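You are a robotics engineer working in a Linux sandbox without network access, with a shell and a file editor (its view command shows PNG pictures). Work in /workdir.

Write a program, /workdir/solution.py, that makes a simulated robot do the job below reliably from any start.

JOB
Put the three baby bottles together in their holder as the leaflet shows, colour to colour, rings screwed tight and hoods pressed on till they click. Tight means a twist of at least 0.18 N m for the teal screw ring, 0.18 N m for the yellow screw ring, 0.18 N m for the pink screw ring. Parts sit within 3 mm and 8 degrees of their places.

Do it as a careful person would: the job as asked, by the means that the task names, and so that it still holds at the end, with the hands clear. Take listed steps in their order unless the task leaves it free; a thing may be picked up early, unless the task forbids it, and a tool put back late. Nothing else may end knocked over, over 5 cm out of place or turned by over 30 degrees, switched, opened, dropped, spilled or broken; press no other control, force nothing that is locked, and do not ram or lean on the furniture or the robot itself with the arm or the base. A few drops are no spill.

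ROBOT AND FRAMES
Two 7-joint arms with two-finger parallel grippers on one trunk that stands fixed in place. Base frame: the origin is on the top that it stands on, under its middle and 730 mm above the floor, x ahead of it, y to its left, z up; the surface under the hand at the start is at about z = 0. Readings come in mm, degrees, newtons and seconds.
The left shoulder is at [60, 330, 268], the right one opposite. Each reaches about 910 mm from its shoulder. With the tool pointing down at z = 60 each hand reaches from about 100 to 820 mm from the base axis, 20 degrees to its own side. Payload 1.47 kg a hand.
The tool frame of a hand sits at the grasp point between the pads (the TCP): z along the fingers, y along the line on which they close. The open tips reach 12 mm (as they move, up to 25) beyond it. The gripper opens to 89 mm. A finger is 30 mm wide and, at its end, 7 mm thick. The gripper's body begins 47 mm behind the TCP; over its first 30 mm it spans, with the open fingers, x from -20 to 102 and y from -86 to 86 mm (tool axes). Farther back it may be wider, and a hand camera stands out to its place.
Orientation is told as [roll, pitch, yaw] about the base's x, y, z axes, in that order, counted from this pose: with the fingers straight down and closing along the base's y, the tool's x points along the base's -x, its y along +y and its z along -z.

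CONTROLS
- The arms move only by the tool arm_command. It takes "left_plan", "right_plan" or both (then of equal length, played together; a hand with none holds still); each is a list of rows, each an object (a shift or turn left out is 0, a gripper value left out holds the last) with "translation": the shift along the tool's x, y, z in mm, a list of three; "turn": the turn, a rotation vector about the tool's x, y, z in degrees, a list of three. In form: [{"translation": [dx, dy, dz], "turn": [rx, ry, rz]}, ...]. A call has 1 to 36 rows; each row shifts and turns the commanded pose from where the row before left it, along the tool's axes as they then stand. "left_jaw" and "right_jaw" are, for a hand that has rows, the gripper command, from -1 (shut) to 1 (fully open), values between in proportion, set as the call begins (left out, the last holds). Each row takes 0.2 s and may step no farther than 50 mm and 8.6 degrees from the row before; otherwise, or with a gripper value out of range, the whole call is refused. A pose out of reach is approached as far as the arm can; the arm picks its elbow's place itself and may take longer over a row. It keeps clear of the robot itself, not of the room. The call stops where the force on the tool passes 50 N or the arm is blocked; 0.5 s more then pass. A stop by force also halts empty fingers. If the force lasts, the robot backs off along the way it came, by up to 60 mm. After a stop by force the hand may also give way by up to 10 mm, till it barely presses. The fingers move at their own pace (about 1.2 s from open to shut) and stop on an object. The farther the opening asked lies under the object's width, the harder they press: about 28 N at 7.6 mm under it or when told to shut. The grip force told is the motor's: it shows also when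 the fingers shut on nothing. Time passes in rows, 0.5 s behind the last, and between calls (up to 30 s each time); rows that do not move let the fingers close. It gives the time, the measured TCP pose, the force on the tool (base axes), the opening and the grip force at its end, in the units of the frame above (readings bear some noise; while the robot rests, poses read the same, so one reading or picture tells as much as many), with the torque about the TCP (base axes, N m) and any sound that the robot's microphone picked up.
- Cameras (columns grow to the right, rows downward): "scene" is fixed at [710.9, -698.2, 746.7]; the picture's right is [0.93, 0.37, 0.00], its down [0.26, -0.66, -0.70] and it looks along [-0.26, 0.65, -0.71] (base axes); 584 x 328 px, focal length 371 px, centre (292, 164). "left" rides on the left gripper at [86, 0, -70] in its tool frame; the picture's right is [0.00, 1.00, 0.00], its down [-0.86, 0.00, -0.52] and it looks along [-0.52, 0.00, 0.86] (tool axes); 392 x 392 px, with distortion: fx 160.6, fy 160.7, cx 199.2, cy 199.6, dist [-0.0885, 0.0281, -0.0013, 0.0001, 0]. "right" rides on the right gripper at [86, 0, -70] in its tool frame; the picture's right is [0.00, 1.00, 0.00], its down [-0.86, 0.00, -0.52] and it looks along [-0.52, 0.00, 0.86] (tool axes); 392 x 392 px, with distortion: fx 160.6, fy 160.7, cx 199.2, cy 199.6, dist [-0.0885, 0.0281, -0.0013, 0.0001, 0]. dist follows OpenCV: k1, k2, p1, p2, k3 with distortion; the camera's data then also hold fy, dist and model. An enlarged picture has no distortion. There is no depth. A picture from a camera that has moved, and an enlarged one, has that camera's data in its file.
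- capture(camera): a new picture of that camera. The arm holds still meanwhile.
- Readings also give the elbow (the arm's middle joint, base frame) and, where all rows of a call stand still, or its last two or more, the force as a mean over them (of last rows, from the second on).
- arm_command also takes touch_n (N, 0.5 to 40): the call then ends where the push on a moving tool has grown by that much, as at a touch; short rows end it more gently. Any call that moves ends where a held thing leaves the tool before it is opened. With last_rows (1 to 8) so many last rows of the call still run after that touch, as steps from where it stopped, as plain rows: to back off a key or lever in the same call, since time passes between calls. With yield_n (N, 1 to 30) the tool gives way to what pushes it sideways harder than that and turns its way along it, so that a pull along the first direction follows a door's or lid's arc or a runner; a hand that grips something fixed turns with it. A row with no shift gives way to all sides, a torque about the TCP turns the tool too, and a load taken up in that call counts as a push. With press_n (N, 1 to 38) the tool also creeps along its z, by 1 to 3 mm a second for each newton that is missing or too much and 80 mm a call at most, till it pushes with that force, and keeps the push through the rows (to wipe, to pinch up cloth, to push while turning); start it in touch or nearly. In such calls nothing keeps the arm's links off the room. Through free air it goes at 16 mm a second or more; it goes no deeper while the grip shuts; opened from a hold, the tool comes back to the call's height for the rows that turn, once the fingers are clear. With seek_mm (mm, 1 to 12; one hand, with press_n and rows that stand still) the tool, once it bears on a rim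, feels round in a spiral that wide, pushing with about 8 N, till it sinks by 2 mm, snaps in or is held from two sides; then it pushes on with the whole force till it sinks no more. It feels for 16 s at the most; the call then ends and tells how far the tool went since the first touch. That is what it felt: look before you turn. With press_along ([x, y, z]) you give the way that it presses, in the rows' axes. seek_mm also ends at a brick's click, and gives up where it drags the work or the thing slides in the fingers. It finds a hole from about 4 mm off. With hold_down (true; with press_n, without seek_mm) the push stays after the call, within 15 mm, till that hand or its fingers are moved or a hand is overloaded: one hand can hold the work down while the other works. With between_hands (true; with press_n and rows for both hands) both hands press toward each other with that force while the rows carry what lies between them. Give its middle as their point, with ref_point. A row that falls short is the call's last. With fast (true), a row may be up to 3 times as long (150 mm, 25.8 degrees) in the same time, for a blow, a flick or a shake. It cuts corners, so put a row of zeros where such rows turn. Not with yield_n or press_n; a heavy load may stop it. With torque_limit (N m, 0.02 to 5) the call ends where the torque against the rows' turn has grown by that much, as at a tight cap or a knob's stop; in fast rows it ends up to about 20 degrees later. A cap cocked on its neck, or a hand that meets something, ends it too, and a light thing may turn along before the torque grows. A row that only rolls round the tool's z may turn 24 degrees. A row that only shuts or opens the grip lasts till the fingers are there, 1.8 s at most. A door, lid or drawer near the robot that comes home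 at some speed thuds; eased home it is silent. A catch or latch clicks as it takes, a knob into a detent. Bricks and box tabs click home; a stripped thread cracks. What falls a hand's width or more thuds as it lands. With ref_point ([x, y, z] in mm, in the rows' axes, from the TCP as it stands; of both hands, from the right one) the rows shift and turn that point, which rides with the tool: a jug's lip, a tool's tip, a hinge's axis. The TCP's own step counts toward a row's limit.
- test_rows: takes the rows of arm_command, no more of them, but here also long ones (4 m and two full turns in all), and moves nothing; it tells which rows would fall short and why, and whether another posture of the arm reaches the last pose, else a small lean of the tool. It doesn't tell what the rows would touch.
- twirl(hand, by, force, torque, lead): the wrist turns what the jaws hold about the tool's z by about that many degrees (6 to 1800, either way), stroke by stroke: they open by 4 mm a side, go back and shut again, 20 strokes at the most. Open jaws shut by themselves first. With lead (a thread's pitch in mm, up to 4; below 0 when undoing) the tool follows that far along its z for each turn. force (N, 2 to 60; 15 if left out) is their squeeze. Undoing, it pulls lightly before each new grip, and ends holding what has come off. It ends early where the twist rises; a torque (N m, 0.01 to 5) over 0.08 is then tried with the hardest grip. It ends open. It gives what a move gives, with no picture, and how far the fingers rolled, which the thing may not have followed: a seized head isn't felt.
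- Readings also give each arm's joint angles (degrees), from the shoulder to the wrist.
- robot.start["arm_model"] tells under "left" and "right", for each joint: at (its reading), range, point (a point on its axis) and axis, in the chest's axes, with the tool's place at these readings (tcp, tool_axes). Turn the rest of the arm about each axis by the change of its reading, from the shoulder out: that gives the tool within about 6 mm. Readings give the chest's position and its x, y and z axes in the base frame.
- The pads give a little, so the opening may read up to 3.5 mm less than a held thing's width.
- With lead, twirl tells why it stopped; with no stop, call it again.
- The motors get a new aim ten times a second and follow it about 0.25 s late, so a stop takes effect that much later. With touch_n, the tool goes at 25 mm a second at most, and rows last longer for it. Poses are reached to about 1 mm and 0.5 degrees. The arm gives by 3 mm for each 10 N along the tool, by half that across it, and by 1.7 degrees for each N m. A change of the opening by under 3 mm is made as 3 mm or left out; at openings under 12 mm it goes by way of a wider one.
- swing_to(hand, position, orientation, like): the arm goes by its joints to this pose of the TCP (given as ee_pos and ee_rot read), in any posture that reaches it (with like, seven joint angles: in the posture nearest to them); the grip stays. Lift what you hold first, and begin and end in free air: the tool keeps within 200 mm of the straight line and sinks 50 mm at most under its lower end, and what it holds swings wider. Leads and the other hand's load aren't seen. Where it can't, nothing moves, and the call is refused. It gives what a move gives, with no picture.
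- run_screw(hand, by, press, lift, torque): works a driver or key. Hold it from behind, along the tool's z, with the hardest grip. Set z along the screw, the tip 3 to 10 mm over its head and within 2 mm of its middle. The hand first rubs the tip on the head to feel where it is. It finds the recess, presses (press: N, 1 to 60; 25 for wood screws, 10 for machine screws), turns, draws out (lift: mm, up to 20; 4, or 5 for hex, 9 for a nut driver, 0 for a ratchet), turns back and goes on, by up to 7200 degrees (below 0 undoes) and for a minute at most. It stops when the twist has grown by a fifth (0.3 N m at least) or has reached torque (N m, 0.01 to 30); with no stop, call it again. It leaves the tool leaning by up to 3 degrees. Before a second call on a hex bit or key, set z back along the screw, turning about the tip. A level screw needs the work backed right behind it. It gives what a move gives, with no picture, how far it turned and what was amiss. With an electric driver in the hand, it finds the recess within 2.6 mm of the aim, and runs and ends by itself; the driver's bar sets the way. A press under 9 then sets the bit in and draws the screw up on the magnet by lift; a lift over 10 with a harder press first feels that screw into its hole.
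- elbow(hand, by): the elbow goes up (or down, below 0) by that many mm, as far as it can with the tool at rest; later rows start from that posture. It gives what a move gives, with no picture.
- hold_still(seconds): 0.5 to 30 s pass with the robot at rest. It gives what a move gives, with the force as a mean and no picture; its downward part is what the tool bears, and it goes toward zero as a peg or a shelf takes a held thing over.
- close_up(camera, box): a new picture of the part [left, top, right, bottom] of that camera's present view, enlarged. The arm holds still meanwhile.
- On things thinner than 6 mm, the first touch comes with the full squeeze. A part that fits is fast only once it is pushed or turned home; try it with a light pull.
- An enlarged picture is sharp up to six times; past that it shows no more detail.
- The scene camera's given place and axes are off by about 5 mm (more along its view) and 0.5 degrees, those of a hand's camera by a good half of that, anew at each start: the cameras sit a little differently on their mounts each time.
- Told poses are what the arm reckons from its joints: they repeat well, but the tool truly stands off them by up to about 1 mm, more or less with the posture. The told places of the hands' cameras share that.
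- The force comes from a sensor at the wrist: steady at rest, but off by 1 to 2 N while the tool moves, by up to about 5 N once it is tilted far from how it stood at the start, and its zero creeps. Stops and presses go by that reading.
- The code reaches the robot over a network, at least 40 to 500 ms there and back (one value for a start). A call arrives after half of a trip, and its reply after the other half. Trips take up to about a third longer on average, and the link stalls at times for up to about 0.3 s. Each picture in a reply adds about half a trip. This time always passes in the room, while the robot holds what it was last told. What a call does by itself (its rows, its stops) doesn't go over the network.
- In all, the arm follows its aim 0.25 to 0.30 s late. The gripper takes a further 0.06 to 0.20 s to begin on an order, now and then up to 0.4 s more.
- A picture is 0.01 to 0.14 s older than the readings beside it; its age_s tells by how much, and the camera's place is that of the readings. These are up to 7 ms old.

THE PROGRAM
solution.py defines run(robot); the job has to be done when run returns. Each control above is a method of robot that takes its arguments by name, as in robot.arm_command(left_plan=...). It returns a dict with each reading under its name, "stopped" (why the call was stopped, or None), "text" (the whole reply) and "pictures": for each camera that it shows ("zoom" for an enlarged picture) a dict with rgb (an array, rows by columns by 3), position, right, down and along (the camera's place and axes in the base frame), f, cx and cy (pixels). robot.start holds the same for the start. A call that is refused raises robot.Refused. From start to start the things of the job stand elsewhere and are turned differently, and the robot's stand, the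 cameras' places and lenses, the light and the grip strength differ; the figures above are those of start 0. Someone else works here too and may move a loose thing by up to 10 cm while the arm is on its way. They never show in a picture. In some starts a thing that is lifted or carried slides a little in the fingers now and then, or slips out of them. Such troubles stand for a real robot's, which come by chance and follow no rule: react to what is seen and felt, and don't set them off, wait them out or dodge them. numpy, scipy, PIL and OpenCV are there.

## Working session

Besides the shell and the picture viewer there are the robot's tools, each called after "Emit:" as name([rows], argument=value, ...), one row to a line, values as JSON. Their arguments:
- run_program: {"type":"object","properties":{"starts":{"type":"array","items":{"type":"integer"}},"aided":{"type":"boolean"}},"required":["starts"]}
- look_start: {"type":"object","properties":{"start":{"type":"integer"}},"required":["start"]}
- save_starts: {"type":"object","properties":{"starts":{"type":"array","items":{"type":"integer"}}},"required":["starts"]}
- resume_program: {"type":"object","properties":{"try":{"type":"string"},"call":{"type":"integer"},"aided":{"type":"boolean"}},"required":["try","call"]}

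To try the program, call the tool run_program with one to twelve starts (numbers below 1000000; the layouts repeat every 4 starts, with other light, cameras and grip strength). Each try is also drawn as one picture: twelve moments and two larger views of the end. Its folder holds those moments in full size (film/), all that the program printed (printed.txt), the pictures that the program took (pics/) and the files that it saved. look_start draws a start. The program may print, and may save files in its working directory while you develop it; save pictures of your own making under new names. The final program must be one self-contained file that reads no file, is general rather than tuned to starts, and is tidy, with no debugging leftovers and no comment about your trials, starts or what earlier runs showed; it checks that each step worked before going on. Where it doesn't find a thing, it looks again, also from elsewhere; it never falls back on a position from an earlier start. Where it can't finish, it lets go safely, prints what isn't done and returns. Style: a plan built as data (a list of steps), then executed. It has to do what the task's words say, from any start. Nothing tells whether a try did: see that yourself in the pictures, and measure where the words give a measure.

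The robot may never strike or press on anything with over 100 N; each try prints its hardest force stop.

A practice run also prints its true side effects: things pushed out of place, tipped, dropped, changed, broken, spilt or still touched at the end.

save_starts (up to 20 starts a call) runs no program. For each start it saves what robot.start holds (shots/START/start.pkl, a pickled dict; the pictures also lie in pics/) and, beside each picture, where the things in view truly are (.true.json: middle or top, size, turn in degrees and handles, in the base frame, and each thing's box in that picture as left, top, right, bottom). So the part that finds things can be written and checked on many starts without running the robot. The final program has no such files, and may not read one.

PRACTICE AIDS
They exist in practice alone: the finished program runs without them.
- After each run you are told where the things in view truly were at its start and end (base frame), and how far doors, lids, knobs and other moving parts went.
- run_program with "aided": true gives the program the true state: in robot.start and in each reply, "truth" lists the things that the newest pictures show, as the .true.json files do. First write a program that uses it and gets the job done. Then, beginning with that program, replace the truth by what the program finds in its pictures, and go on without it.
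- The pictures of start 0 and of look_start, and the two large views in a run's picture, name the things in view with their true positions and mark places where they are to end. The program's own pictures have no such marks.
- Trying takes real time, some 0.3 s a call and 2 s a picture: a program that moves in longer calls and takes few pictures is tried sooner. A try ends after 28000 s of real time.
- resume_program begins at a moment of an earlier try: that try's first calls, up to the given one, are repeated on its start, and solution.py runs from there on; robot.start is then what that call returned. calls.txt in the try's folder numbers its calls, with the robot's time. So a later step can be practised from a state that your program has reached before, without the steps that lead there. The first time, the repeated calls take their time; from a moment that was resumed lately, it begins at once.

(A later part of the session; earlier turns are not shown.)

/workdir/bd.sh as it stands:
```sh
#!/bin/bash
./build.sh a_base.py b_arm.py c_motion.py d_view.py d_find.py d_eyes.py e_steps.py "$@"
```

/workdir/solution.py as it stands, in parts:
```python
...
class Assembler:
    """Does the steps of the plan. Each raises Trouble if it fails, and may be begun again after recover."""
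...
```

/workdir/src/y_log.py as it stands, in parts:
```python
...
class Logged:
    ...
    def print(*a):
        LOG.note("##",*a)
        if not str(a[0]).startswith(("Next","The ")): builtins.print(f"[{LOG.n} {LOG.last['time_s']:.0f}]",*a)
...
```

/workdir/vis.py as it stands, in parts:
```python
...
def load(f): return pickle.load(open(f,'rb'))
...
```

```bash
cd /workdir; cat src/y_log.py; cat build.sh lg.sh; cat mock.py
```

```text
import pickle, time, builtins
NAMES={"vented bottle":"bottle","vent tube":"vent","bottle nipple":"nipple","screw ring":"ring","bottle hood":"hood"}
def things(truth):
    out=[]
    for t in truth or []:
        for n,k in NAMES.items():
            if n in t["name"]:
                c=t["name"].split()[0]; c=c if c in COLOURS else None
                out.append((k,c,np.array(t["centre"],float),t))
        if t["name"]=="bottle holder":
            for c,v in zip(COLOURS,(-86,0,86)): out.append(("hole",c,np.r_[t["centre"][:2],43.0]+v*level(t["yaw"]),t))
    return out
class Logged:
    """Development wrapper: logs each call."""
    def __init__(s, robot):
        s.r=robot; s.start=robot.start; s.Refused=robot.Refused; s.n=getattr(robot,"n0",0); s.last=robot.start; s.f=open("log.txt","w"); s.truth=None
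    def note(s,*a):
        s.f.write(" ".join(str(x) for x in a)+"\n"); s.f.flush()
    def __getattr__(s,name):
        fn=getattr(s.r,name)
        def call(**kw):
            s.n+=1
            try: r=fn(**kw)
            except s.Refused as e:
                s.note(s.n,name,"REFUSED",e,kw); raise
            h=kw.get("hand") or ("left" if "left_plan" in kw else "right" if "right_plan" in kw else None)
            if h:
                s.last=r
                o={k.replace(h+"_",""):(len(v) if k.endswith("plan") else round((v+1)*44.5) if k.endswith("jaw") else v) for k,v in kw.items() if k not in("hand","position","orientation","like","press_along")}
                j=np.round(r[h+"_joint angles"]).astype(int).tolist()
                ex=f" want {np.round(kw['like']).astype(int).tolist()}" if "like" in kw and np.abs(np.array(kw["like"])-j).max()>3 else ""
                s.note(f"{s.n} [{r['time_s']:.0f}] {h[0]} {name[:5]} {o if o else ''} p{r[h+'_ee_pos']} r{r[h+'_ee_rot']} F{r[h+'_wrist_force']} M{r[h+'_moment'][2]} w{r[h+'_grip_width']} g{r[h+'_grasp_force']} J{j}{ex}".replace("'","").replace(", ",","),(r["stopped"] or "")[:(400 if "seek_mm" in kw else 90)],r.get("heard") or "")
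                if "seek_mm" in kw: s.note("   text",r["text"].split("time_s")[0][:400].replace("\n"," "))
            else:
                s.note(s.n,name,kw.get("camera",""),r.get("heard") or ""); s.truth=r.get("truth")
            s.reply=r
            return r
        return call
def off(part):
    T=[t for t in things(LOG.truth) if t[0]==part.kind and t[1] in(part.colour,None)]
    if not T: return ""
    t=min(T,key=lambda t:np.linalg.norm(t[2]-part.middle))
    return f"err {np.round(part.middle-t[2],1).tolist()} true tilt {t[3]['tilt']} yaw {t[3]['yaw']}"
def _wrap(name):
    fn=globals()[name]
    def w(view,part,*a):
        m=fn(view,part,*a); p=m.part
        if not _depth[0] or name=="fit_fallen":
            LOG.note(f"   {name} {p.kind} {p.colour} m {m.merit:.2f} at {np.round(p.foot,1).tolist()} tilt {slant(p.axis):.0f} az {azimuth(p.axis):.0f}",off(p))
            if m.merit<1.15 or name=="fit_fallen":
                v=copy(view); v.__dict__.pop("hues",None); v.colours=np.clip(v.colours,0,255).astype(np.uint8)
                pickle.dump(dict(view=dict(vars(v),others=[vars(o) for o in v.others]),part=vars(part) if name!="fit_fallen" else [vars(q) for q in part],args=a,fit=vars(p),truth=LOG.truth),open(f"f{LOG.n:04d}_{name}_{p.kind}.pkl","wb"))
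        return m
    def deep(view,part,*a):
        _depth[0]+=1
        try: return w(view,part,*a)
        finally: _depth[0]-=1
    globals()[name]=deep if name=="fit_fallen" else w
_depth=[0]
for _n in ("fit_resting","fit_fallen","fit_seated","fit_held"): _wrap(_n)
_scan=scan
def scan(view,wanted,*a):
    F=_scan(view,wanted,*a)
    LOG.note("   scan for",len(wanted),"found",len(F),[f"{p.kind} {p.colour} {np.round(m.part.middle).tolist()} tilt {slant(m.part.axis):.0f} m {m.merit:.2f}" for p,m in F.items()] if len(F)<5 else "")
    return F
_survey=Eyes.survey
def _s(self):
    _survey(self); LOG.note("   leaflet",np.round(self.bench.leaflet,1).tolist(),"errors",{k:np.round(v,2).tolist() for k,v in self.errors.items()})
Eyes.survey=_s
_do=Assembler.do
def _d(self,step):
    pickle.dump(dict(parts=[vars(p) for p in self.bench.parts],bench={k:v for k,v in vars(self.bench).items() if k not in("parts","holes")},errors=self.eyes.errors,tints=self.eyes.tints,lenses={k:{a:b for a,b in vars(v).items() if a!="colours"} for k,v in self.eyes.lenses.items()},surveyed=self.surveyed),open(f"s{LOG.n:04d}.pkl","wb"))
    return _do(self,step)
Assembler.do=_d
_run=run
def run(robot):
    global LOG, print
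    LOG=Logged(robot); t=time.time(); c=time.process_time()
    pickle.dump(robot.start,open("start.pkl","wb"))
    def print(*a):
        LOG.note("##",*a)
        if not str(a[0]).startswith(("Next","The ")): builtins.print(f"[{LOG.n} {LOG.last['time_s']:.0f}]",*a)
    try: _run(LOG)
    finally: print(f"real: {time.time()-t:.0f} s, cpu {time.process_time()-c:.0f} s")
#!/bin/bash
cd /workdir/src
out=/workdir/solution.py; : > $out
for f in "$@"; do cat $f >> $out; echo >> $out; done
python3 -m py_compile $out
#!/bin/bash
# lg.sh run from to
awk -v a=$2 -v b=$3 '{ if ($1+0>0) n=$1+0; if (n>=a && n<=b) print }' runs/$1/log.txt | grep -v -E "^[0-9]+ (close_up|capture) *(left|right|scene)? *$" | sed 's/arm_c //; s/ J\[[^]]*\]//; s/plan: //; s/stopped in row//; s/the force on the tool.*/TOUCH/; s/; the commanded.*//' | cut -c1-${4:-170}
"""kinematic mock of the robot: for catching python errors and planning failures"""
import sys,os,json,pickle,time,numpy as np,importlib.util
from scipy.spatial.transform import Rotation as Rot
spec=importlib.util.spec_from_file_location("sol","/workdir/solution.py"); S=importlib.util.module_from_spec(spec); sys.modules["sol"]=S; spec.loader.exec_module(S)
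class Mock:
    class Refused(Exception): pass
    def __init__(s,n):
        s.start=pickle.load(open(f"/workdir/shots/{n}/start.pkl","rb")); s.A={h:S.Arm(s.start,h) for h in S.HANDS}
        s.q={h:np.array(s.start[h+"_joint angles"]) for h in S.HANDS}; s.w={h:88.8 for h in S.HANDS}; s.t=0
        s.cmd={h:s.A[h].pose(s.q[h]) for h in S.HANDS}
        T={}
        for m in range(n%4,20,4):
            for t in json.load(open(f"/workdir/shots/{m}/pics/000_scene.true.json"))["things"]:
                if not any(o["name"]==t["name"] and np.linalg.norm(np.subtract(o["centre"],t["centre"]))<30 for o in T.values()): T[len(T)]=t
        s.T=list(T.values()); s.held={h:None for h in S.HANDS}; s.F={h:0 for h in S.HANDS}; s.M=0; s.heard=None; s.tw={}
    def kind(s,t): return next((k for n,k in S.NAMES.items() if n in t["name"]),None)
    def reply(s,stopped=None,**kw):
        r=dict(stopped=stopped,text="",time_s=s.t,truth=[dict(t) for t in s.T],**kw)
        if s.heard: r["heard"]=s.heard; s.heard=None
        for h in S.HANDS:
            p,R=s.A[h].pose(s.q[h]); r.update({h+"_ee_pos":np.round(p,1).tolist(),h+"_ee_rot":np.round(S.rpy_of(R),1).tolist(),h+"_joint angles":np.round(s.q[h],1).tolist(),h+"_grip_width":round(s.w[h],1),h+"_grasp_force":0,h+"_wrist_force":[0,0,round(s.F[h],1)],h+"_moment":[0,0,round(s.M,2)]})
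        return r
    def carry(s,h):
        if s.held[h] and s.kind(s.held[h][0]) and not s.held[h][2]:
            t,off,_=s.held[h]; p,R=s.A[h].pose(s.q[h]); t["centre"]=(p+R@off).tolist()
    def floor(s,h,p):
        if s.held[h] and not s.held[h][2]:
            t,off,_=s.held[h]; k=S.KINDS[s.kind(t)]; hold=[x for x in s.T if x["name"]=="bottle holder"][0]
            if np.linalg.norm(p[:2]-hold["centre"][:2])<100: return (106 if s.kind(t)=="ring" else k.seat)+k.height/2+off[2]
        elif s.held[h] and s.kind(s.held[h][0])=="ring": return s.held[h][0]["centre"][2]-10.5+36
        elif s.w[h]<5: return 186
        return -99
    def arm_command(s,**kw):
        h="left" if "left_plan" in kw else "right"; rows=kw[h+"_plan"]; assert 1<=len(rows)<=36
        if h+"_jaw" in kw:
            w=(kw[h+"_jaw"]+1)*44.5; p,R=s.A[h].pose(s.q[h]); s.t+=1
            if w>s.w[h]: s.w[h]=w; s.held[h]=None; s.M=0
            else:
                s.w[h]=w
                for t in s.T:
                    k=s.kind(t)
                    if k and np.linalg.norm(p[:2]-t["centre"][:2])<12:
                        K=S.KINDS[k]; W=np.mean(K.width); side=R[2,2]>-.8
                        if w<W and (k=="bottle" if side else abs(t["centre"][2]-K.height/2+K.grip-p[2])<4):
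                            s.w[h]=W; s.held[h]=(t,R.T@(t["centre"]-p),t["centre"][2]>100 or side)
        stopped=None; s.t+=.7
        for row in rows:
            tr,tu=np.array(row["translation"]),np.array(row["turn"])
            if np.linalg.norm(tr)>50 or np.linalg.norm(tu)>(24 if np.hypot(*tu[:2])<.05 else 8.6): raise s.Refused(f"row {row}")
            p,R=s.cmd[h]; p,R=p+R@tr,R@Rot.from_rotvec(tu,degrees=True).as_matrix(); s.cmd[h]=(p,R); s.t+=max(.2,np.linalg.norm(tr)/25*("touch_n" in kw))
            if s.held[h] and s.held[h][2] and s.kind(s.held[h][0])=="ring" and tu[2]>0:
                t=s.held[h][0]; a=s.tw[t["name"]]=s.tw.get(t["name"],0)+tu[2]; t["centre"][2]=116.5-np.clip(a-200,0,660)/120
                if s.held[s.other(h)]: s.tw[t["name"]+"t"]=b=s.tw.get(t["name"]+"t",0)+tu[2]; s.M=b/200
            z=s.floor(h,p); s.F[h]=max(0,z-p[2])*1.5; p=np.r_[p[:2],max(z,p[2])]
            if s.F[h]>24 and s.w[h]<5: s.heard="snap"
            q,ok=s.A[h].solve(p,R,s.q[h][None]); s.q[h]=q[0]; s.carry(h)
            if not ok[0]: print("   mock: out of reach",h,np.round(p),np.round(q))
            if "touch_n" in kw and s.F[h]>0: stopped="changed by as much as was asked"; s.cmd[h]=(p,R); s.F[h]=0; break
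        return s.reply(stopped)
    def other(s,h): return "left" if h=="right" else "right"
    def swing_to(s,hand,position,orientation,like):
        q,ok=s.A[hand].solve(np.array(position),S.axes_of(orientation),np.array([like])); s.t+=2.5
        if not ok[0]: raise s.Refused("unreachable")
        s.q[hand]=q[0]; s.cmd[hand]=s.A[hand].pose(q[0]); s.carry(hand); return s.reply()
    def capture(s,camera): return s.reply(pictures={camera:s.start["pictures"][camera]})
    def close_up(s,camera,box): return s.reply(pictures={"zoom":s.start["pictures"][camera]})
if __name__=="__main__":
    n=int(sys.argv[1]); d=f"/tmp/mock{n}"; os.makedirs(d,exist_ok=True); os.chdir(d); S.run(Mock(n))
```

```bash
cd /workdir; ./bd.sh y_log.py; python3 - <<'E'
import importlib.util,sys
spec=importlib.util.spec_from_file_location("sol","/workdir/solution.py"); S=importlib.util.module_from_spec(spec); sys.modules["sol"]=S; spec.loader.exec_module(S)
import pickle
st=pickle.load(open("shots/0/start.pkl","rb"))
class R:
    start=st
    class Refused(Exception): pass
a=S.Assembler(R())
print("ok",a.bench.holder)
E
```

```text
ok [ 0.  0. 43.]
```

Emit:
run_program(starts=[0,1,2,3], aided=true)

```text
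start 0: the program crashed; ended at 0 s after 0 calls; force stops 0; side effects: none; picture: runs/027_start0/film.png
truly, at the start (base frame, mm): bottle holder middle [439.0, -38.0, 26.0], turned 90.0 degrees; teal vented bottle middle [382.0, -337.0, 57.0], turned 90.0 degrees; vent tube middle [492.0, -253.0, 43.0], turned 90.0 degrees; bottle nipple middle [365.0, 178.0, 29.0], turned 90.0 degrees; yellow vented bottle middle [381.0, -422.0, 57.0], turned 90.0 degrees; vent tube middle [492.0, -338.0, 43.0], turned 90.0 degrees; bottle nipple middle [366.0, 263.0, 29.0], turned 90.0 degrees; pink vented bottle middle [382.0, -252.0, 57.0], turned 90.0 degrees; vent tube middle [491.0, -423.0, 43.0], turned 90.0 degrees; bottle nipple middle [366.0, 348.0, 29.0], turned 90.0 degrees; teal screw ring middle [451.0, 347.0, 20.0], turned 0.0 degrees; teal bottle hood middle [540.0, 176.0, 33.0], turned 0.0 degrees; yellow screw ring middle [450.0, 177.0, 20.0], turned 0.0 degrees; yellow bottle hood middle [541.0, 261.0, 33.0], turned 0.0 degrees; pink screw ring middle [451.0, 262.0, 20.0], turned 0.0 degrees; pink bottle hood middle [541.0, 346.0, 33.0], turned 0.0 degrees
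truly, at the end (base frame, mm): bottle holder middle [439.0, -38.0, 26.0], turned 90.0 degrees; teal vented bottle middle [382.0, -337.0, 57.0], turned 90.0 degrees; vent tube middle [492.0, -253.0, 43.0], turned 90.0 degrees; bottle nipple middle [365.0, 178.0, 29.0], turned 90.0 degrees; yellow vented bottle middle [381.0, -422.0, 57.0], turned 90.0 degrees; vent tube middle [492.0, -338.0, 43.0], turned 90.0 degrees; bottle nipple middle [366.0, 263.0, 29.0], turned 90.0 degrees; pink vented bottle middle [382.0, -252.0, 57.0], turned 90.0 degrees; vent tube middle [491.0, -423.0, 43.0], turned 90.0 degrees; bottle nipple middle [366.0, 348.0, 29.0], turned 90.0 degrees; teal screw ring middle [451.0, 347.0, 20.0], turned 0.0 degrees; teal bottle hood middle [540.0, 176.0, 33.0], turned 0.0 degrees; yellow screw ring middle [450.0, 177.0, 20.0], turned 0.0 degrees; yellow bottle hood middle [541.0, 261.0, 33.0], turned 0.0 degrees; pink screw ring middle [451.0, 262.0, 20.0], turned 0.0 degrees; pink bottle hood middle [541.0, 346.0, 33.0], turned 0.0 degrees
[<function Robot.__getattr__.<locals>.call at 0x7fdf5ac79940> 0] real: 0 s, cpu 0 s
Traceback (most recent call last):
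  File "solution.py", line 2083, in run
    try: _run(LOG)
         ~~~~^^^^^
  File "solution.py", line 1990, in run
    assembler.do(step)
    ~~~~~~~~~~~~^^^^^^
  File "solution.py", line 2072, in _d
    pickle.dump(dict(parts=[vars(p) for p in self.bench.parts],bench={k:v for k,v in vars(self.bench).items() if k not in("parts","holes")},errors=self.eyes.errors,tints=self.eyes.tints,lenses={k:{a:b for a,b in vars(v).items() if a!="colours"} for k,v in self.eyes.lenses.items()},surveyed=self.surveyed),open(f"s{LOG.n:04d}.pkl","wb"))
                                                                                                                                                                                                                                                                                                                          ^^^^^^^^^^^
TypeError: unsupported format string passed to function.__format__

start 1: the program crashed; ended at 0 s after 0 calls; force stops 0; side effects: none; picture: runs/027_start1/film.png
truly, at the start (base frame, mm): bottle holder middle [431.0, 17.0, 26.0], turned 91.0 degrees; teal vented bottle middle [379.0, -283.0, 57.0], turned 91.0 degrees; vent tube middle [489.0, -197.0, 43.0], turned 91.0 degrees; bottle nipple middle [354.0, 232.0, 29.0], turned 91.0 degrees; yellow vented bottle middle [380.0, -368.0, 57.0], turned 91.0 degrees; vent tube middle [489.0, -282.0, 43.0], turned 91.0 degrees; bottle nipple middle [353.0, 317.0, 29.0], turned 91.0 degrees; pink vented bottle middle [379.0, -198.0, 57.0], turned 91.0 degrees; vent tube middle [490.0, -367.0, 43.0], turned 91.0 degrees; bottle nipple middle [352.0, 402.0, 29.0], turned 91.0 degrees; teal screw ring middle [437.0, 402.0, 20.0], turned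 1.0 degrees; teal bottle hood middle [529.0, 233.0, 33.0], turned 1.0 degrees; yellow screw ring middle [439.0, 232.0, 20.0], turned 1.0 degrees; yellow bottle hood middle [528.0, 318.0, 33.0], turned 1.0 degrees; pink screw ring middle [438.0, 317.0, 20.0], turned 1.0 degrees; pink bottle hood middle [527.0, 403.0, 33.0], turned 1.0 degrees
truly, at the end (base frame, mm): bottle holder middle [431.0, 17.0, 26.0], turned 91.0 degrees; teal vented bottle middle [379.0, -283.0, 57.0], turned 91.0 degrees; vent tube middle [489.0, -197.0, 43.0], turned 91.0 degrees; bottle nipple middle [354.0, 232.0, 29.0], turned 91.0 degrees; yellow vented bottle middle [380.0, -368.0, 57.0], turned 91.0 degrees; vent tube middle [489.0, -282.0, 43.0], turned 91.0 degrees; bottle nipple middle [353.0, 317.0, 29.0], turned 91.0 degrees; pink vented bottle middle [379.0, -198.0, 57.0], turned 91.0 degrees; vent tube middle [490.0, -367.0, 43.0], turned 91.0 degrees; bottle nipple middle [352.0, 402.0, 29.0], turned 91.0 degrees; teal screw ring middle [437.0, 402.0, 20.0], turned 1.0 degrees; teal bottle hood middle [529.0, 233.0, 33.0], turned 1.0 degrees; yellow screw ring middle [439.0, 232.0, 20.0], turned 1.0 degrees; yellow bottle hood middle [528.0, 318.0, 33.0], turned 1.0 degrees; pink screw ring middle [438.0, 317.0, 20.0], turned 1.0 degrees; pink bottle hood middle [527.0, 403.0, 33.0], turned 1.0 degrees
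[<function Robot.__getattr__.<locals>.call at 0x7f6f3897d940> 0] real: 0 s, cpu 0 s
Traceback (most recent call last):
  File "solution.py", line 2083, in run
    try: _run(LOG)
         ~~~~^^^^^
  File "solution.py", line 1990, in run
    assembler.do(step)
    ~~~~~~~~~~~~^^^^^^
  File "solution.py", line 2072, in _d
    pickle.dump(dict(parts=[vars(p) for p in self.bench.parts],bench={k:v for k,v in vars(self.bench).items() if k not in("parts","holes")},errors=self.eyes.errors,tints=self.eyes.tints,lenses={k:{a:b for a,b in vars(v).items() if a!="colours"} for k,v in self.eyes.lenses.items()},surveyed=self.surveyed),open(f"s{LOG.n:04d}.pkl","wb"))
                                                                                                                                                                                                                                                                                                                          ^^^^^^^^^^^
TypeError: unsupported format string passed to function.__format__

start 2: the program crashed; ended at 0 s after 0 calls; force stops 0; side effects: none; picture: runs/027_start2/film.png
truly, at the start (base frame, mm): bottle holder middle [404.0, -66.0, 26.0], turned 135.0 degrees; teal vented bottle middle [577.0, -317.0, 57.0], turned 135.0 degrees; vent tube middle [595.0, -179.0, 43.0], turned 135.0 degrees; bottle nipple middle [200.0, 34.0, 29.0], turned 135.0 degrees; yellow vented bottle middle [637.0, -377.0, 57.0], turned 135.0 degrees; vent tube middle [655.0, -240.0, 43.0], turned 135.0 degrees; bottle nipple middle [140.0, 94.0, 29.0], turned 135.0 degrees; pink vented bottle middle [517.0, -257.0, 57.0], turned 135.0 degrees; vent tube middle [715.0, -300.0, 43.0], turned 135.0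 degrees; bottle nipple middle [80.0, 154.0, 29.0], turned 135.0 degrees; teal screw ring middle [140.0, 214.0, 20.0], turned 45.0 degrees; teal bottle hood middle [324.0, 157.0, 33.0], turned 45.0 degrees; yellow screw ring middle [260.0, 94.0, 20.0], turned 45.0 degrees; yellow bottle hood middle [264.0, 217.0, 33.0], turned 45.0 degrees; pink screw ring middle [200.0, 154.0, 20.0], turned 45.0 degrees; pink bottle hood middle [204.0, 278.0, 33.0], turned 45.0 degrees
truly, at the end (base frame, mm): bottle holder middle [404.0, -66.0, 26.0], turned 135.0 degrees; teal vented bottle middle [577.0, -317.0, 57.0], turned 135.0 degrees; vent tube middle [595.0, -179.0, 43.0], turned 135.0 degrees; bottle nipple middle [200.0, 34.0, 29.0], turned 135.0 degrees; yellow vented bottle middle [637.0, -377.0, 57.0], turned 135.0 degrees; vent tube middle [655.0, -240.0, 43.0], turned 135.0 degrees; bottle nipple middle [140.0, 94.0, 29.0], turned 135.0 degrees; pink vented bottle middle [517.0, -257.0, 57.0], turned 135.0 degrees; vent tube middle [715.0, -300.0, 43.0], turned 135.0 degrees; bottle nipple middle [80.0, 154.0, 29.0], turned 135.0 degrees; teal screw ring middle [140.0, 214.0, 20.0], turned 45.0 degrees; teal bottle hood middle [324.0, 157.0, 33.0], turned 45.0 degrees; yellow screw ring middle [260.0, 94.0, 20.0], turned 45.0 degrees; yellow bottle hood middle [264.0, 217.0, 33.0], turned 45.0 degrees; pink screw ring middle [200.0, 154.0, 20.0], turned 45.0 degrees; pink bottle hood middle [204.0, 278.0, 33.0], turned 45.0 degrees
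[<function Robot.__getattr__.<locals>.call at 0x7fc26d47d940> 0] real: 0 s, cpu 0 s
Traceback (most recent call last):
  File "solution.py", line 2083, in run
    try: _run(LOG)
         ~~~~^^^^^
  File "solution.py", line 1990, in run
    assembler.do(step)
    ~~~~~~~~~~~~^^^^^^
  File "solution.py", line 2072, in _d
    pickle.dump(dict(parts=[vars(p) for p in self.bench.parts],bench={k:v for k,v in vars(self.bench).items() if k not in("parts","holes")},errors=self.eyes.errors,tints=self.eyes.tints,lenses={k:{a:b for a,b in vars(v).items() if a!="colours"} for k,v in self.eyes.lenses.items()},surveyed=self.surveyed),open(f"s{LOG.n:04d}.pkl","wb"))
                                                                                                                                                                                                                                                                                                                          ^^^^^^^^^^^
TypeError: unsupported format string passed to function.__format__

start 3: the program crashed; ended at 0 s after 0 calls; force stops 0; side effects: none; picture: runs/027_start3/film.png
truly, at the start (base frame, mm): bottle holder middle [443.0, 129.0, 26.0], turned 89.0 degrees; teal vented bottle middle [383.0, -170.0, 57.0], turned 89.0 degrees; vent tube middle [494.0, -87.0, 43.0], turned 89.0 degrees; bottle nipple middle [371.0, 345.0, 29.0], turned 89.0 degrees; yellow vented bottle middle [382.0, -255.0, 57.0], turned 89.0 degrees; vent tube middle [493.0, -172.0, 43.0], turned 89.0 degrees; bottle nipple middle [373.0, 430.0, 29.0], turned 89.0 degrees; pink vented bottle middle [384.0, -85.0, 57.0], turned 89.0 degrees; vent tube middle [492.0, -257.0, 43.0], turned 89.0 degrees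; bottle nipple middle [374.0, 515.0, 29.0], turned 89.0 degrees; teal screw ring middle [459.0, 514.0, 20.0], turned -1.0 degrees; teal bottle hood middle [546.0, 343.0, 33.0], turned -1.0 degrees; yellow screw ring middle [456.0, 344.0, 20.0], turned -1.0 degrees; yellow bottle hood middle [548.0, 428.0, 33.0], turned -1.0 degrees; pink screw ring middle [458.0, 429.0, 20.0], turned -1.0 degrees; pink bottle hood middle [549.0, 513.0, 33.0], turned -1.0 degrees
truly, at the end (base frame, mm): bottle holder middle [443.0, 129.0, 26.0], turned 89.0 degrees; teal vented bottle middle [383.0, -170.0, 57.0], turned 89.0 degrees; vent tube middle [494.0, -87.0, 43.0], turned 89.0 degrees; bottle nipple middle [371.0, 345.0, 29.0], turned 89.0 degrees; yellow vented bottle middle [382.0, -255.0, 57.0], turned 89.0 degrees; vent tube middle [493.0, -172.0, 43.0], turned 89.0 degrees; bottle nipple middle [373.0, 430.0, 29.0], turned 89.0 degrees; pink vented bottle middle [384.0, -85.0, 57.0], turned 89.0 degrees; vent tube middle [492.0, -257.0, 43.0], turned 89.0 degrees; bottle nipple middle [374.0, 515.0, 29.0], turned 89.0 degrees; teal screw ring middle [459.0, 514.0, 20.0], turned -1.0 degrees; teal bottle hood middle [546.0, 343.0, 33.0], turned -1.0 degrees; yellow screw ring middle [456.0, 344.0, 20.0], turned -1.0 degrees; yellow bottle hood middle [548.0, 428.0, 33.0], turned -1.0 degrees; pink screw ring middle [458.0, 429.0, 20.0], turned -1.0 degrees; pink bottle hood middle [549.0, 513.0, 33.0], turned -1.0 degrees
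[<function Robot.__getattr__.<locals>.call at 0x7fbe37b79940> 0] real: 0 s, cpu 0 s
Traceback (most recent call last):
  File "solution.py", line 2083, in run
    try: _run(LOG)
         ~~~~^^^^^
  File "solution.py", line 1990, in run
    assembler.do(step)
    ~~~~~~~~~~~~^^^^^^
  File "solution.py", line 2072, in _d
    pickle.dump(dict(parts=[vars(p) for p in self.bench.parts],bench={k:v for k,v in vars(self.bench).items() if k not in("parts","holes")},errors=self.eyes.errors,tints=self.eyes.tints,lenses={k:{a:b for a,b in vars(v).items() if a!="colours"} for k,v in self.eyes.lenses.items()},surveyed=self.surveyed),open(f"s{LOG.n:04d}.pkl","wb"))
                                                                                                                                                                                                                                                                                                                          ^^^^^^^^^^^
TypeError: unsupported format string passed to function.__format__
```

```bash
cd /workdir; sed -i 's/s.n=getattr(robot,"n0",0)/s.n=0/' src/y_log.py; ./bd.sh y_log.py
```

```text
(no output)
```

Emit:
run_program(starts=[2], aided=true)

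```text
start 2: the program ran to its end; ended at 863 s after 521 calls; force stops 0; side effects: none; picture: runs/028_start2/film.png
truly, at the start (base frame, mm): bottle holder middle [404.0, -66.0, 26.0], turned 135.0 degrees; teal vented bottle middle [577.0, -317.0, 57.0], turned 135.0 degrees; vent tube middle [595.0, -179.0, 43.0], turned 135.0 degrees; bottle nipple middle [200.0, 34.0, 29.0], turned 135.0 degrees; yellow vented bottle middle [637.0, -377.0, 57.0], turned 135.0 degrees; vent tube middle [655.0, -240.0, 43.0], turned 135.0 degrees; bottle nipple middle [140.0, 94.0, 29.0], turned 135.0 degrees; pink vented bottle middle [517.0, -257.0, 57.0], turned 135.0 degrees; vent tube middle [715.0, -300.0, 43.0], turned 135.0 degrees; bottle nipple middle [80.0, 154.0, 29.0], turned 135.0 degrees; teal screw ring middle [140.0, 214.0, 20.0], turned 45.0 degrees; teal bottle hood middle [324.0, 157.0, 33.0], turned 45.0 degrees; yellow screw ring middle [260.0, 94.0, 20.0], turned 45.0 degrees; yellow bottle hood middle [264.0, 217.0, 33.0], turned 45.0 degrees; pink screw ring middle [200.0, 154.0, 20.0], turned 45.0 degrees; pink bottle hood middle [204.0, 278.0, 33.0], turned 45.0 degrees
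truly, at the end (base frame, mm): bottle holder middle [405.0, -68.0, 26.0], turned 136.0 degrees; teal vented bottle middle [466.0, -128.0, 63.0], turned 135.0 degrees; bottle nipple middle [466.0, -128.0, 135.0], turned 106.0 degrees; yellow vented bottle middle [404.0, -67.0, 63.0], turned 147.0 degrees; bottle nipple middle [403.0, -67.0, 135.0], turned 41.0 degrees; pink vented bottle middle [343.0, -6.0, 63.0], turned -173.0 degrees; teal screw ring middle [466.0, -128.0, 111.0], turned -41.0 degrees; teal bottle hood middle [466.0, -128.0, 137.0], turned 15.0 degrees; yellow screw ring middle [404.0, -67.0, 111.0], turned -56.0 degrees; yellow bottle hood middle [404.0, -67.0, 137.0], turned -105.0 degrees; pink screw ring middle [343.0, -6.0, 111.0], turned -38.0 degrees; pink bottle hood middle [343.0, -6.0, 137.0], turned -75.0 degrees; grey project board middle [433.0, -38.0, 23.0], turned 135.0 degrees; baby bottle leaflet middle [250.0, -276.0, 133.0], turned 138.0 degrees
[89 162] Trouble: the pink bottle does not sit in its place.
[521 863] All three bottles are put together.
[521 863] real: 1487 s, cpu 46 s
```

```bash
cd /workdir; ls runs/028_start2 | head -80 | tr '\n' ' '; echo; grep -E "fit_|scan|leaflet|##|seek|text" runs/028_start2/log.txt | cut -c1-170 | head -150
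```

```text
calls.txt film film.png log.txt pics printed.txt s0000.pkl s0024.pkl s0043.pkl s0065.pkl s0090.pkl s0111.pkl s0131.pkl s0151.pkl s0171.pkl s0192.pkl s0211.pkl s0231.pkl s0252.pkl s0276.pkl s0292.pkl s0312.pkl s0336.pkl s0354.pkl s0375.pkl s0399.pkl s0415.pkl s0439.pkl s0454.pkl s0477.pkl s0490.pkl s0509.pkl solution.py start.pkl 
## Next: find the parts.
   scan for 18 found 18 
   fit_resting bottle teal m 2.09 at [577.0, -317.3, 9.3] tilt 0 az -79 err [-0.0, -0.3, 0.3] true tilt 0 yaw 135.0
   fit_resting bottle yellow m 2.15 at [637.0, -377.4, 9.3] tilt 0 az -29 err [0.0, -0.4, 0.3] true tilt 0 yaw 135.0
   fit_resting bottle pink m 1.92 at [517.0, -257.2, 9.3] tilt 0 az -144 err [0.0, -0.2, 0.3] true tilt 0 yaw 135.0
   fit_resting vent teal m 2.20 at [714.9, -299.8, 9.0] tilt 0 az 137 err [-0.1, 0.2, -0.5] true tilt 0 yaw 135.0
   fit_resting vent yellow m 2.10 at [654.6, -239.7, 9.1] tilt 0 az 146 err [-0.4, 0.3, -0.4] true tilt 0 yaw 135.0
   fit_resting vent pink m 2.33 at [594.2, -179.8, 9.1] tilt 0 az -143 err [-0.8, -0.8, -0.4] true tilt 0 yaw 135.0
   fit_resting nipple teal m 1.53 at [79.3, 156.2, 9.1] tilt 0 az -167 err [-0.7, 2.2, -0.4] true tilt 0 yaw 135.0
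   fit_resting nipple yellow m 1.27 at [140.3, 95.3, 9.1] tilt 0 az -9 err [0.3, 1.3, -0.4] true tilt 0 yaw 135.0
   fit_resting nipple pink m 1.71 at [199.8, 35.1, 9.1] tilt 0 az 72 err [-0.2, 1.1, -0.4] true tilt 0 yaw 135.0
   fit_resting ring teal m 1.68 at [141.0, 214.8, 9.2] tilt 0 az -75 err [1.0, 0.8, -0.3] true tilt 0 yaw 45.0
   fit_resting ring yellow m 1.42 at [259.0, 94.2, 9.1] tilt 0 az -161 err [-1.0, 0.2, -0.4] true tilt 0 yaw 45.0
   fit_resting ring pink m 1.61 at [200.7, 154.4, 9.2] tilt 0 az -76 err [0.7, 0.4, -0.3] true tilt 0 yaw 45.0
   fit_resting hood teal m 2.46 at [324.1, 158.0, 9.0] tilt 0 az -65 err [0.1, 1.0, 0.0] true tilt 0 yaw 45.0
   fit_resting hood yellow m 2.61 at [264.2, 218.4, 9.2] tilt 0 az 79 err [0.2, 1.4, 0.2] true tilt 0 yaw 45.0
   fit_resting hood pink m 2.55 at [204.6, 279.5, 9.1] tilt 0 az -8 err [0.6, 1.5, 0.1] true tilt 0 yaw 45.0
   leaflet [316.7, -204.3, 48.0] errors {'scene': [-1.12, -1.69, 3.74, -0.14, -0.15, 0.41], 'right': [-3.45, 2.43, -0.47, -0.18, -0.31, -0.1], 'left': [-0.27, 2.96, 4.4, 
## Next: stand the teal bottle in its hole.
   fit_resting bottle teal m 2.07 at [576.6, -316.0, 9.1] tilt 0 az -49 err [-0.4, 1.0, 0.1] true tilt 0 yaw 135.0
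   fit_resting bottle teal m 2.06 at [576.8, -315.3, 8.8] tilt 0 az 9 err [-0.2, 1.7, -0.2] true tilt 0 yaw 135.0
   fit_held bottle teal m 2.08 at [576.6, -316.3, 135.9] tilt 0 az 60 err [-0.2, 2.0, -0.1] true tilt 0 yaw 135.0
   fit_resting hole teal m 2.48 at [464.7, -125.9, 43.1] tilt 0 az 20 err [-0.1, 0.9, 0.1] true tilt 0 yaw 135.0
   fit_held bottle teal m 2.07 at [463.8, -126.1, 64.2] tilt 0 az -42 err [-0.1, 1.8, 0.2] true tilt 1 yaw 149.0
   fit_seated bottle teal m 2.05 at [464.7, -126.4, 15.2] tilt 0 az 77 err [-0.3, 0.7, 0.2] true tilt 0 yaw 149.0
## Next: stand the yellow bottle in its hole.
   fit_resting bottle yellow m 2.11 at [636.7, -376.4, 9.1] tilt 0 az -8 err [-0.3, 0.6, 0.1] true tilt 0 yaw 135.0
   fit_resting bottle yellow m 2.04 at [637.1, -375.6, 8.9] tilt 0 az 13 err [0.1, 1.4, -0.1] true tilt 0 yaw 135.0
   fit_held bottle yellow m 1.87 at [636.5, -375.9, 106.3] tilt 0 az 48 err [-0.2, 1.4, 0.3] true tilt 0 yaw 135.0
   fit_resting hole yellow m 2.37 at [404.2, -65.8, 43.1] tilt 0 az 25 err [0.2, 0.2, 0.1] true tilt 0 yaw 135.0
   fit_held bottle yellow m 2.15 at [403.7, -65.6, 133.6] tilt 0 az -2 err [-0.2, 1.4, -0.4] true tilt 1 yaw 165.0
62 [111] r arm_c {plan: 1,press_n: 8,seek_mm: 3} p[405.4,-65.5,91.3] r[0.3,-0.7,-61.2] F[-0.7,-5.4,10.6] M0.09 w50.0 g27.5 J[39,6,-2,135,-1,39,-80]  
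   text 
   fit_seated bottle yellow m 1.76 at [406.0, -65.8, 14.8] tilt 0 az 99 err [0.0, 0.3, -0.2] true tilt 0 yaw 163.0
## Next: stand the pink bottle in its hole.
   fit_resting bottle pink m 2.17 at [517.4, -255.7, 9.1] tilt 0 az -138 err [0.4, 1.3, 0.1] true tilt 0 yaw 135.0
   fit_resting bottle pink m 1.68 at [517.5, -255.6, 8.9] tilt 0 az -50 err [0.5, 1.4, -0.1] true tilt 0 yaw 135.0
   fit_held bottle pink m 1.67 at [518.3, -255.3, 106.2] tilt 0 az 16 err [0.6, 0.8, -0.8] true tilt 0 yaw 135.0
   fit_resting hole pink m 1.62 at [345.6, -5.0, 43.0] tilt 0 az 135 err [0.5, 0.2, -0.0] true tilt 0 yaw 135.0
   fit_held bottle pink m 2.15 at [345.6, -5.1, 132.8] tilt 0 az -95 err [-0.4, 0.8, -0.2] true tilt 1 yaw -150.0
86 [159] r arm_c {plan: 1,press_n: 8,seek_mm: 3} p[341.5,-7.8,90.8] r[0.5,0.4,-59.2] F[0.1,-0.4,0.5] M0.02 w51.9 g23.6 J[42,4,7,137,0,38,-72] stopped in row 1 (right hand
   text 
   fit_seated bottle pink m 1.76 at [343.0, -7.5, 14.9] tilt 0 az 75 err [-0.0, 0.6, -0.1] true tilt 0 yaw -149.0
## Trouble: the pink bottle does not sit in its place.
## Next: stand the pink bottle in its hole.
   fit_resting bottle pink m 1.72 at [342.5, -7.8, 14.7] tilt 0 az 75 err [-0.4, 0.3, -0.3] true tilt 0 yaw -149.0
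   fit_resting bottle pink m 1.88 at [342.5, -7.0, 14.8] tilt 0 az 75 err [-0.5, 1.1, -0.2] true tilt 0 yaw -149.0
   fit_held bottle pink m 2.12 at [342.9, -6.7, 141.6] tilt 0 az 123 err [-0.2, 0.4, -0.4] true tilt 0 yaw -149.0
   fit_resting hole pink m 1.61 at [342.4, -7.9, 43.0] tilt 0 az 123 err [0.3, 0.3, 0.0] true tilt 0 yaw 136.0
   fit_held bottle pink m 2.14 at [342.2, -8.2, 131.8] tilt 0 az 62 err [-0.7, 1.1, -0.2] true tilt 0 yaw -164.0
   fit_seated bottle pink m 1.80 at [342.1, -7.7, 14.8] tilt 0 az 86 err [0.2, 0.4, -0.2] true tilt 0 yaw -165.0
## Next: put a vent into the teal bottle.
   fit_resting vent teal m 2.59 at [594.7, -178.1, 9.2] tilt 0 az 125 err [-0.3, 0.9, -0.3] true tilt 0 yaw 135.0
   fit_resting vent teal m 2.30 at [595.0, -177.7, 9.2] tilt 0 az 119 err [0.0, 1.3, -0.3] true tilt 0 yaw 135.0
   fit_held vent teal m 1.93 at [595.5, -177.6, 104.4] tilt 1 az 60 err [-0.3, 0.7, -0.1] true tilt 0 yaw 135.0
   fit_resting bottle teal m 1.78 at [464.9, -127.7, 14.9] tilt 0 az 110 err [-0.1, 0.3, -0.1] true tilt 0 yaw 150.0
   fit_held vent teal m 2.01 at [464.9, -128.4, 131.8] tilt 0 az 121 err [-0.2, 0.7, -0.7] true tilt 1 yaw 165.0
   fit_seated vent teal m 2.56 at [465.1, -128.1, 50.5] tilt 1 az 114 err [0.0, 0.2, -1.0] true tilt 0 yaw 165.0
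## Next: put a vent into the yellow bottle.
   fit_resting vent yellow m 2.65 at [655.3, -238.7, 9.1] tilt 0 az 133 err [0.3, 1.3, -0.4] true tilt 0 yaw 135.0
   fit_resting vent yellow m 2.17 at [655.6, -238.5, 9.1] tilt 0 az 139 err [0.6, 1.5, -0.4] true tilt 0 yaw 135.0
   fit_held vent yellow m 1.92 at [653.8, -239.5, 105.8] tilt 1 az 28 err [0.2, 0.7, -0.7] true tilt 0 yaw 135.0
   fit_resting bottle yellow m 1.84 at [404.1, -68.1, 14.9] tilt 0 az 84 err [0.1, -0.1, -0.1] true tilt 0 yaw 164.0
   fit_held vent yellow m 1.97 at [404.6, -68.9, 138.3] tilt 1 az 100 err [0.5, 0.4, -1.2] true tilt 0 yaw -165.0
   fit_seated vent yellow m 2.32 at [404.2, -68.5, 50.7] tilt 0 az 107 err [0.1, 0.7, -0.8] true tilt 0 yaw -165.0
## Next: put a vent into the pink bottle.
   fit_resting vent pink m 2.69 at [715.2, -298.9, 9.1] tilt 0 az -81 err [0.2, 1.1, -0.4] true tilt 0 yaw 135.0
   fit_resting vent pink m 2.44 at [715.4, -299.1, 9.2] tilt 0 az -54 err [0.4, 0.9, -0.3] true tilt 0 yaw 135.0
   fit_held vent pink m 2.38 at [715.2, -298.1, 84.8] tilt 0 az -30 err [0.3, 0.9, 0.3] true tilt 0 yaw 135.0
   fit_resting bottle pink m 1.93 at [342.7, -7.9, 15.0] tilt 0 az -32 err [0.7, 0.1, -0.0] true tilt 0 yaw -165.0
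   fit_held vent pink m 2.27 at [342.5, -7.7, 139.1] tilt 0 az 64 err [0.5, 0.3, 0.6] true tilt 1 yaw 150.0
   fit_seated vent pink m 2.33 at [342.2, -7.8, 50.5] tilt 0 az 69 err [0.3, 0.3, -1.0] true tilt 0 yaw 151.0
## Next: set a nipple on the teal bottle.
   fit_resting nipple teal m 2.36 at [200.1, 34.2, 9.2] tilt 0 az -156 err [0.1, 0.2, -0.3] true tilt 0 yaw 135.0
   fit_resting nipple teal m 2.65 at [200.8, 34.1, 9.2] tilt 0 az -126 err [0.8, 0.1, -0.3] true tilt 0 yaw 135.0
   fit_held nipple teal m 2.32 at [200.2, 33.4, 76.6] tilt 0 az -142 err [1.1, 0.3, -0.9] true tilt 0 yaw 136.0
   fit_resting vent teal m 2.36 at [465.3, -127.9, 50.2] tilt 0 az 23 err [0.3, 0.1, -1.3] true tilt 0 yaw 165.0
   fit_held nipple teal m 2.15 at [465.2, -127.7, 139.4] tilt 0 az 178 err [1.2, 0.3, -0.1] true tilt 0 yaw 121.0
   fit_seated nipple teal m 2.28 at [465.6, -128.3, 115.1] tilt 0 az 134 err [0.6, 0.7, -0.4] true tilt 0 yaw 122.0
## Next: set a nipple on the yellow bottle.
   fit_resting nipple yellow m 2.29 at [139.8, 94.5, 9.2] tilt 0 az 14 err [-0.2, 0.5, -0.3] true tilt 0 yaw 135.0
   fit_resting nipple yellow m 2.51 at [140.0, 95.3, 9.1] tilt 0 az 24 err [0.0, 1.3, -0.4] true tilt 0 yaw 135.0
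   fit_held nipple yellow m 2.36 at [140.6, 94.6, 77.2] tilt 0 az -73 err [0.7, 0.5, -0.3] true tilt 0 yaw 133.0
   fit_resting vent yellow m 2.53 at [404.2, -68.1, 50.2] tilt 0 az 18 err [0.2, 0.9, -1.3] true tilt 0 yaw -165.0
   fit_held nipple yellow m 2.42 at [404.2, -67.7, 175.6] tilt 0 az 79 err [0.2, -0.7, -0.9] true tilt 0 yaw 58.0
   fit_seated nipple yellow m 2.29 at [405.0, -68.7, 115.0] tilt 0 az 155 err [0.9, 0.4, -0.5] true tilt 0 yaw 58.0
## Next: set a nipple on the pink bottle.
   fit_resting nipple pink m 2.17 at [79.4, 154.3, 9.2] tilt 0 az 116 err [-0.6, 0.3, -0.3] true tilt 0 yaw 135.0
   fit_resting nipple pink m 2.72 at [78.6, 154.4, 9.2] tilt 0 az 120 err [-1.4, 0.4, -0.3] true tilt 0 yaw 135.0
   fit_held nipple pink m 2.54 at [78.1, 154.2, 59.6] tilt 0 az 144 err [-0.9, 0.2, 0.1] true tilt 0 yaw 135.0
   fit_resting vent pink m 2.47 at [341.7, -8.1, 50.2] tilt 0 az 143 err [-0.3, -0.1, -1.3] true tilt 0 yaw 151.0
   fit_held nipple pink m 2.25 at [341.8, -7.5, 175.0] tilt 0 az -3 err [-0.1, 0.5, -0.5] true tilt 0 yaw 60.0
   fit_seated nipple pink m 2.07 at [342.5, -7.7, 115.1] tilt 0 az 82 err [-0.5, 0.4, -0.4] true tilt 0 yaw 60.0
## Next: set the teal ring on.
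   fit_resting ring teal m 2.33 at [139.3, 214.3, 9.1] tilt 0 az -93 err [-0.7, 0.3, -0.4] true tilt 0 yaw 45.0
   fit_resting ring teal m 2.17 at [139.1, 214.3, 9.2] tilt 0 az -138 err [-0.9, 0.3, -0.3] true tilt 0 yaw 45.0
   fit_held ring teal m 2.00 at [139.9, 214.4, 87.0] tilt 0 az 170 err [-0.2, 0.4, -0.5] true tilt 0 yaw 45.0
   fit_resting nipple teal m 1.75 at [465.1, -127.9, 114.4] tilt 0 az 110 err [0.1, 1.1, -1.1] true tilt 0 yaw 122.0
   fit_held ring teal m 1.87 at [464.6, -127.6, 174.8] tilt 0 az 52 err [-0.4, 0.4, -0.7] true tilt 1 yaw -30.0
   fit_seated ring teal m 2.02 at [464.7, -126.6, 105.6] tilt 1 az 107 err [-0.4, 0.5, -0.9] true tilt 0 yaw -30.0
## Next: screw the teal ring down.
   fit_resting ring teal m 1.56 at [464.2, -126.7, 105.7] tilt 0 az 167 err [-0.8, 0.3, -0.8] true tilt 0 yaw -30.0
   fit_seated ring teal m 2.15 at [465.0, -126.3, 99.4] tilt 1 az -135 err [-0.0, 0.6, -1.1] true tilt 0 yaw -30.0
## Next: tighten the teal ring.
   fit_resting ring teal m 1.70 at [466.0, -126.3, 99.5] tilt 0 az 93 err [0.0, 0.7, -1.0] true tilt 0 yaw -30.0
## The teal ring took a twist of 0.33 N m.
## Next: set the yellow ring on.
   fit_resting ring yellow m 2.26 at [259.7, 94.1, 9.1] tilt 0 az -177 err [-0.3, 0.1, -0.4] true tilt 0 yaw 45.0
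   fit_resting ring yellow m 2.24 at [259.9, 95.0, 9.1] tilt 0 az 115 err [-0.1, 1.0, -0.4] true tilt 0 yaw 45.0
   fit_held ring yellow m 1.83 at [259.7, 94.5, 140.8] tilt 0 az 57 err [-0.3, 0.5, 0.3] true tilt 0 yaw 45.0
   fit_resting nipple yellow m 1.88 at [404.7, -68.3, 114.5] tilt 0 az -161 err [0.7, 0.7, -1.0] true tilt 0 yaw 58.0
   fit_held ring yellow m 1.76 at [404.5, -68.1, 175.1] tilt 0 az 24 err [0.6, -0.1, -0.4] true tilt 0 yaw -45.0
   fit_seated ring yellow m 1.81 at [404.6, -67.8, 105.8] tilt 1 az 37 err [0.7, 0.3, -0.7] true tilt 0 yaw -45.0
## Next: screw the yellow ring down.
   fit_resting ring yellow m 1.72 at [405.1, -66.7, 105.9] tilt 0 az 56 err [1.1, 1.3, -0.6] true tilt 0 yaw -45.0
   fit_seated ring yellow m 1.93 at [403.9, -66.3, 99.9] tilt 1 az 152 err [0.8, 0.8, -0.6] true tilt 0 yaw -45.0
## Next: tighten the yellow ring.
   fit_resting ring yellow m 1.50 at [403.3, -67.1, 99.9] tilt 0 az 81 err [0.3, -0.1, -0.6] true tilt 0 yaw -45.0
## The yellow ring took a twist of 0.31 N m.
## Next: set the pink ring on.
   fit_resting ring pink m 2.33 at [200.1, 154.7, 9.2] tilt 0 az -68 err [0.1, 0.7, -0.3] true tilt 0 yaw 45.0
   fit_resting ring pink m 2.24 at [200.4, 155.0, 9.1] tilt 0 az -48 err [0.4, 1.0, -0.4] true tilt 0 yaw 45.0
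   fit_held ring pink m 1.95 at [200.2, 154.1, 86.9] tilt 1 az 57 err [0.3, 0.2, -0.6] true tilt 0 yaw 45.0
   fit_resting nipple pink m 1.79 at [343.5, -8.4, 114.5] tilt 0 az -134 err [0.5, -0.4, -1.0] true tilt 0 yaw 60.0
   fit_held ring pink m 1.89 at [343.2, -7.3, 175.1] tilt 0 az 160 err [1.2, -0.3, 0.6] true tilt 0 yaw -30.0
372 [624] r arm_c {plan: 1,press_n: 8,seek_mm: 3} p[347.1,-8.2,147.8] r[-0.1,0.4,165.6] F[-1.0,0.1,8.8] M-0.03 w45.6 g27.0 J[46,-1,2,133,0,48,63]  
   text 
   fit_seated ring pink m 1.82 at [343.4, -6.4, 106.0] tilt 0 az 56 err [0.4, -0.4, -0.5] true tilt 0 yaw -33.0
## Next: screw the pink ring down.
   fit_resting ring pink m 1.75 at [344.0, -5.1, 106.1] tilt 0 az 80 err [1.0, 0.9, -0.4] true tilt 0 yaw -33.0
   fit_seated ring pink m 1.91 at [344.0, -5.2, 99.9] tilt 1 az 178 err [0.9, 0.8, -0.6] true tilt 0 yaw -34.0
## Next: tighten the pink ring.
   fit_resting ring pink m 1.66 at [343.3, -5.9, 100.0] tilt 0 az 82 err [0.3, 0.1, -0.5] true tilt 0 yaw -34.0
## The pink ring took a twist of 0.31 N m.
## Next: set the teal hood on.
   fit_resting hood teal m 2.31 at [322.9, 157.8, 9.0] tilt 0 az -164 err [-1.1, 0.8, -0.0] true tilt 0 yaw 45.0
   fit_resting hood teal m 1.85 at [322.9, 158.1, 8.8] tilt 0 az -163 err [-1.1, 1.1, -0.2] true tilt 0 yaw 45.0
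   fit_held hood teal m 1.98 at [323.0, 158.2, 86.5] tilt 0 az 127 err [-0.2, 0.3, -0.5] true tilt 0 yaw 45.0
   fit_resting ring teal m 1.58 at [465.2, -126.8, 99.4] tilt 0 az -107 err [-0.8, 0.2, -1.1] true tilt 0 yaw -41.0
   fit_held hood teal m 2.41 at [464.9, -127.2, 174.5] tilt 0 az -73 err [-0.0, 0.8, -1.5] true tilt 1 yaw 15.0
   fit_seated hood teal m 1.51 at [466.0, -127.2, 113.1] tilt 1 az 102 err [-0.1, 1.1, -0.9] true tilt 0 yaw 15.0
## Next: press the teal hood till it clicks.
   fit_resting hood teal m 1.95 at [466.3, -126.2, 113.2] tilt 0 az 11 err [0.3, 1.8, -0.8] true tilt 0 yaw 15.0
## Next: set the yellow hood on.
   fit_resting hood yellow m 2.67 at [263.5, 218.0, 9.3] tilt 0 az 93 err [-0.5, 1.0, 0.3] true tilt 0 yaw 45.0
   fit_resting hood yellow m 2.62 at [263.0, 218.5, 9.2] tilt 0 az 92 err [-1.0, 1.5, 0.2] true tilt 0 yaw 45.0
   fit_held hood yellow m 2.68 at [263.8, 218.5, 85.7] tilt 0 az 142 err [-0.2, 0.6, -0.3] true tilt 0 yaw 45.0
   fit_resting ring yellow m 1.70 at [404.0, -66.7, 99.8] tilt 0 az -71 err [0.0, 0.3, -0.7] true tilt 0 yaw -56.0
   fit_held hood yellow m 2.22 at [404.9, -66.8, 182.8] tilt 0 az 159 err [-0.3, -0.8, -1.2] true tilt 0 yaw -105.0
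   fit_seated hood yellow m 1.88 at [403.9, -67.2, 113.5] tilt 0 az 118 err [-0.2, -0.1, -0.5] true tilt 0 yaw -105.0
```

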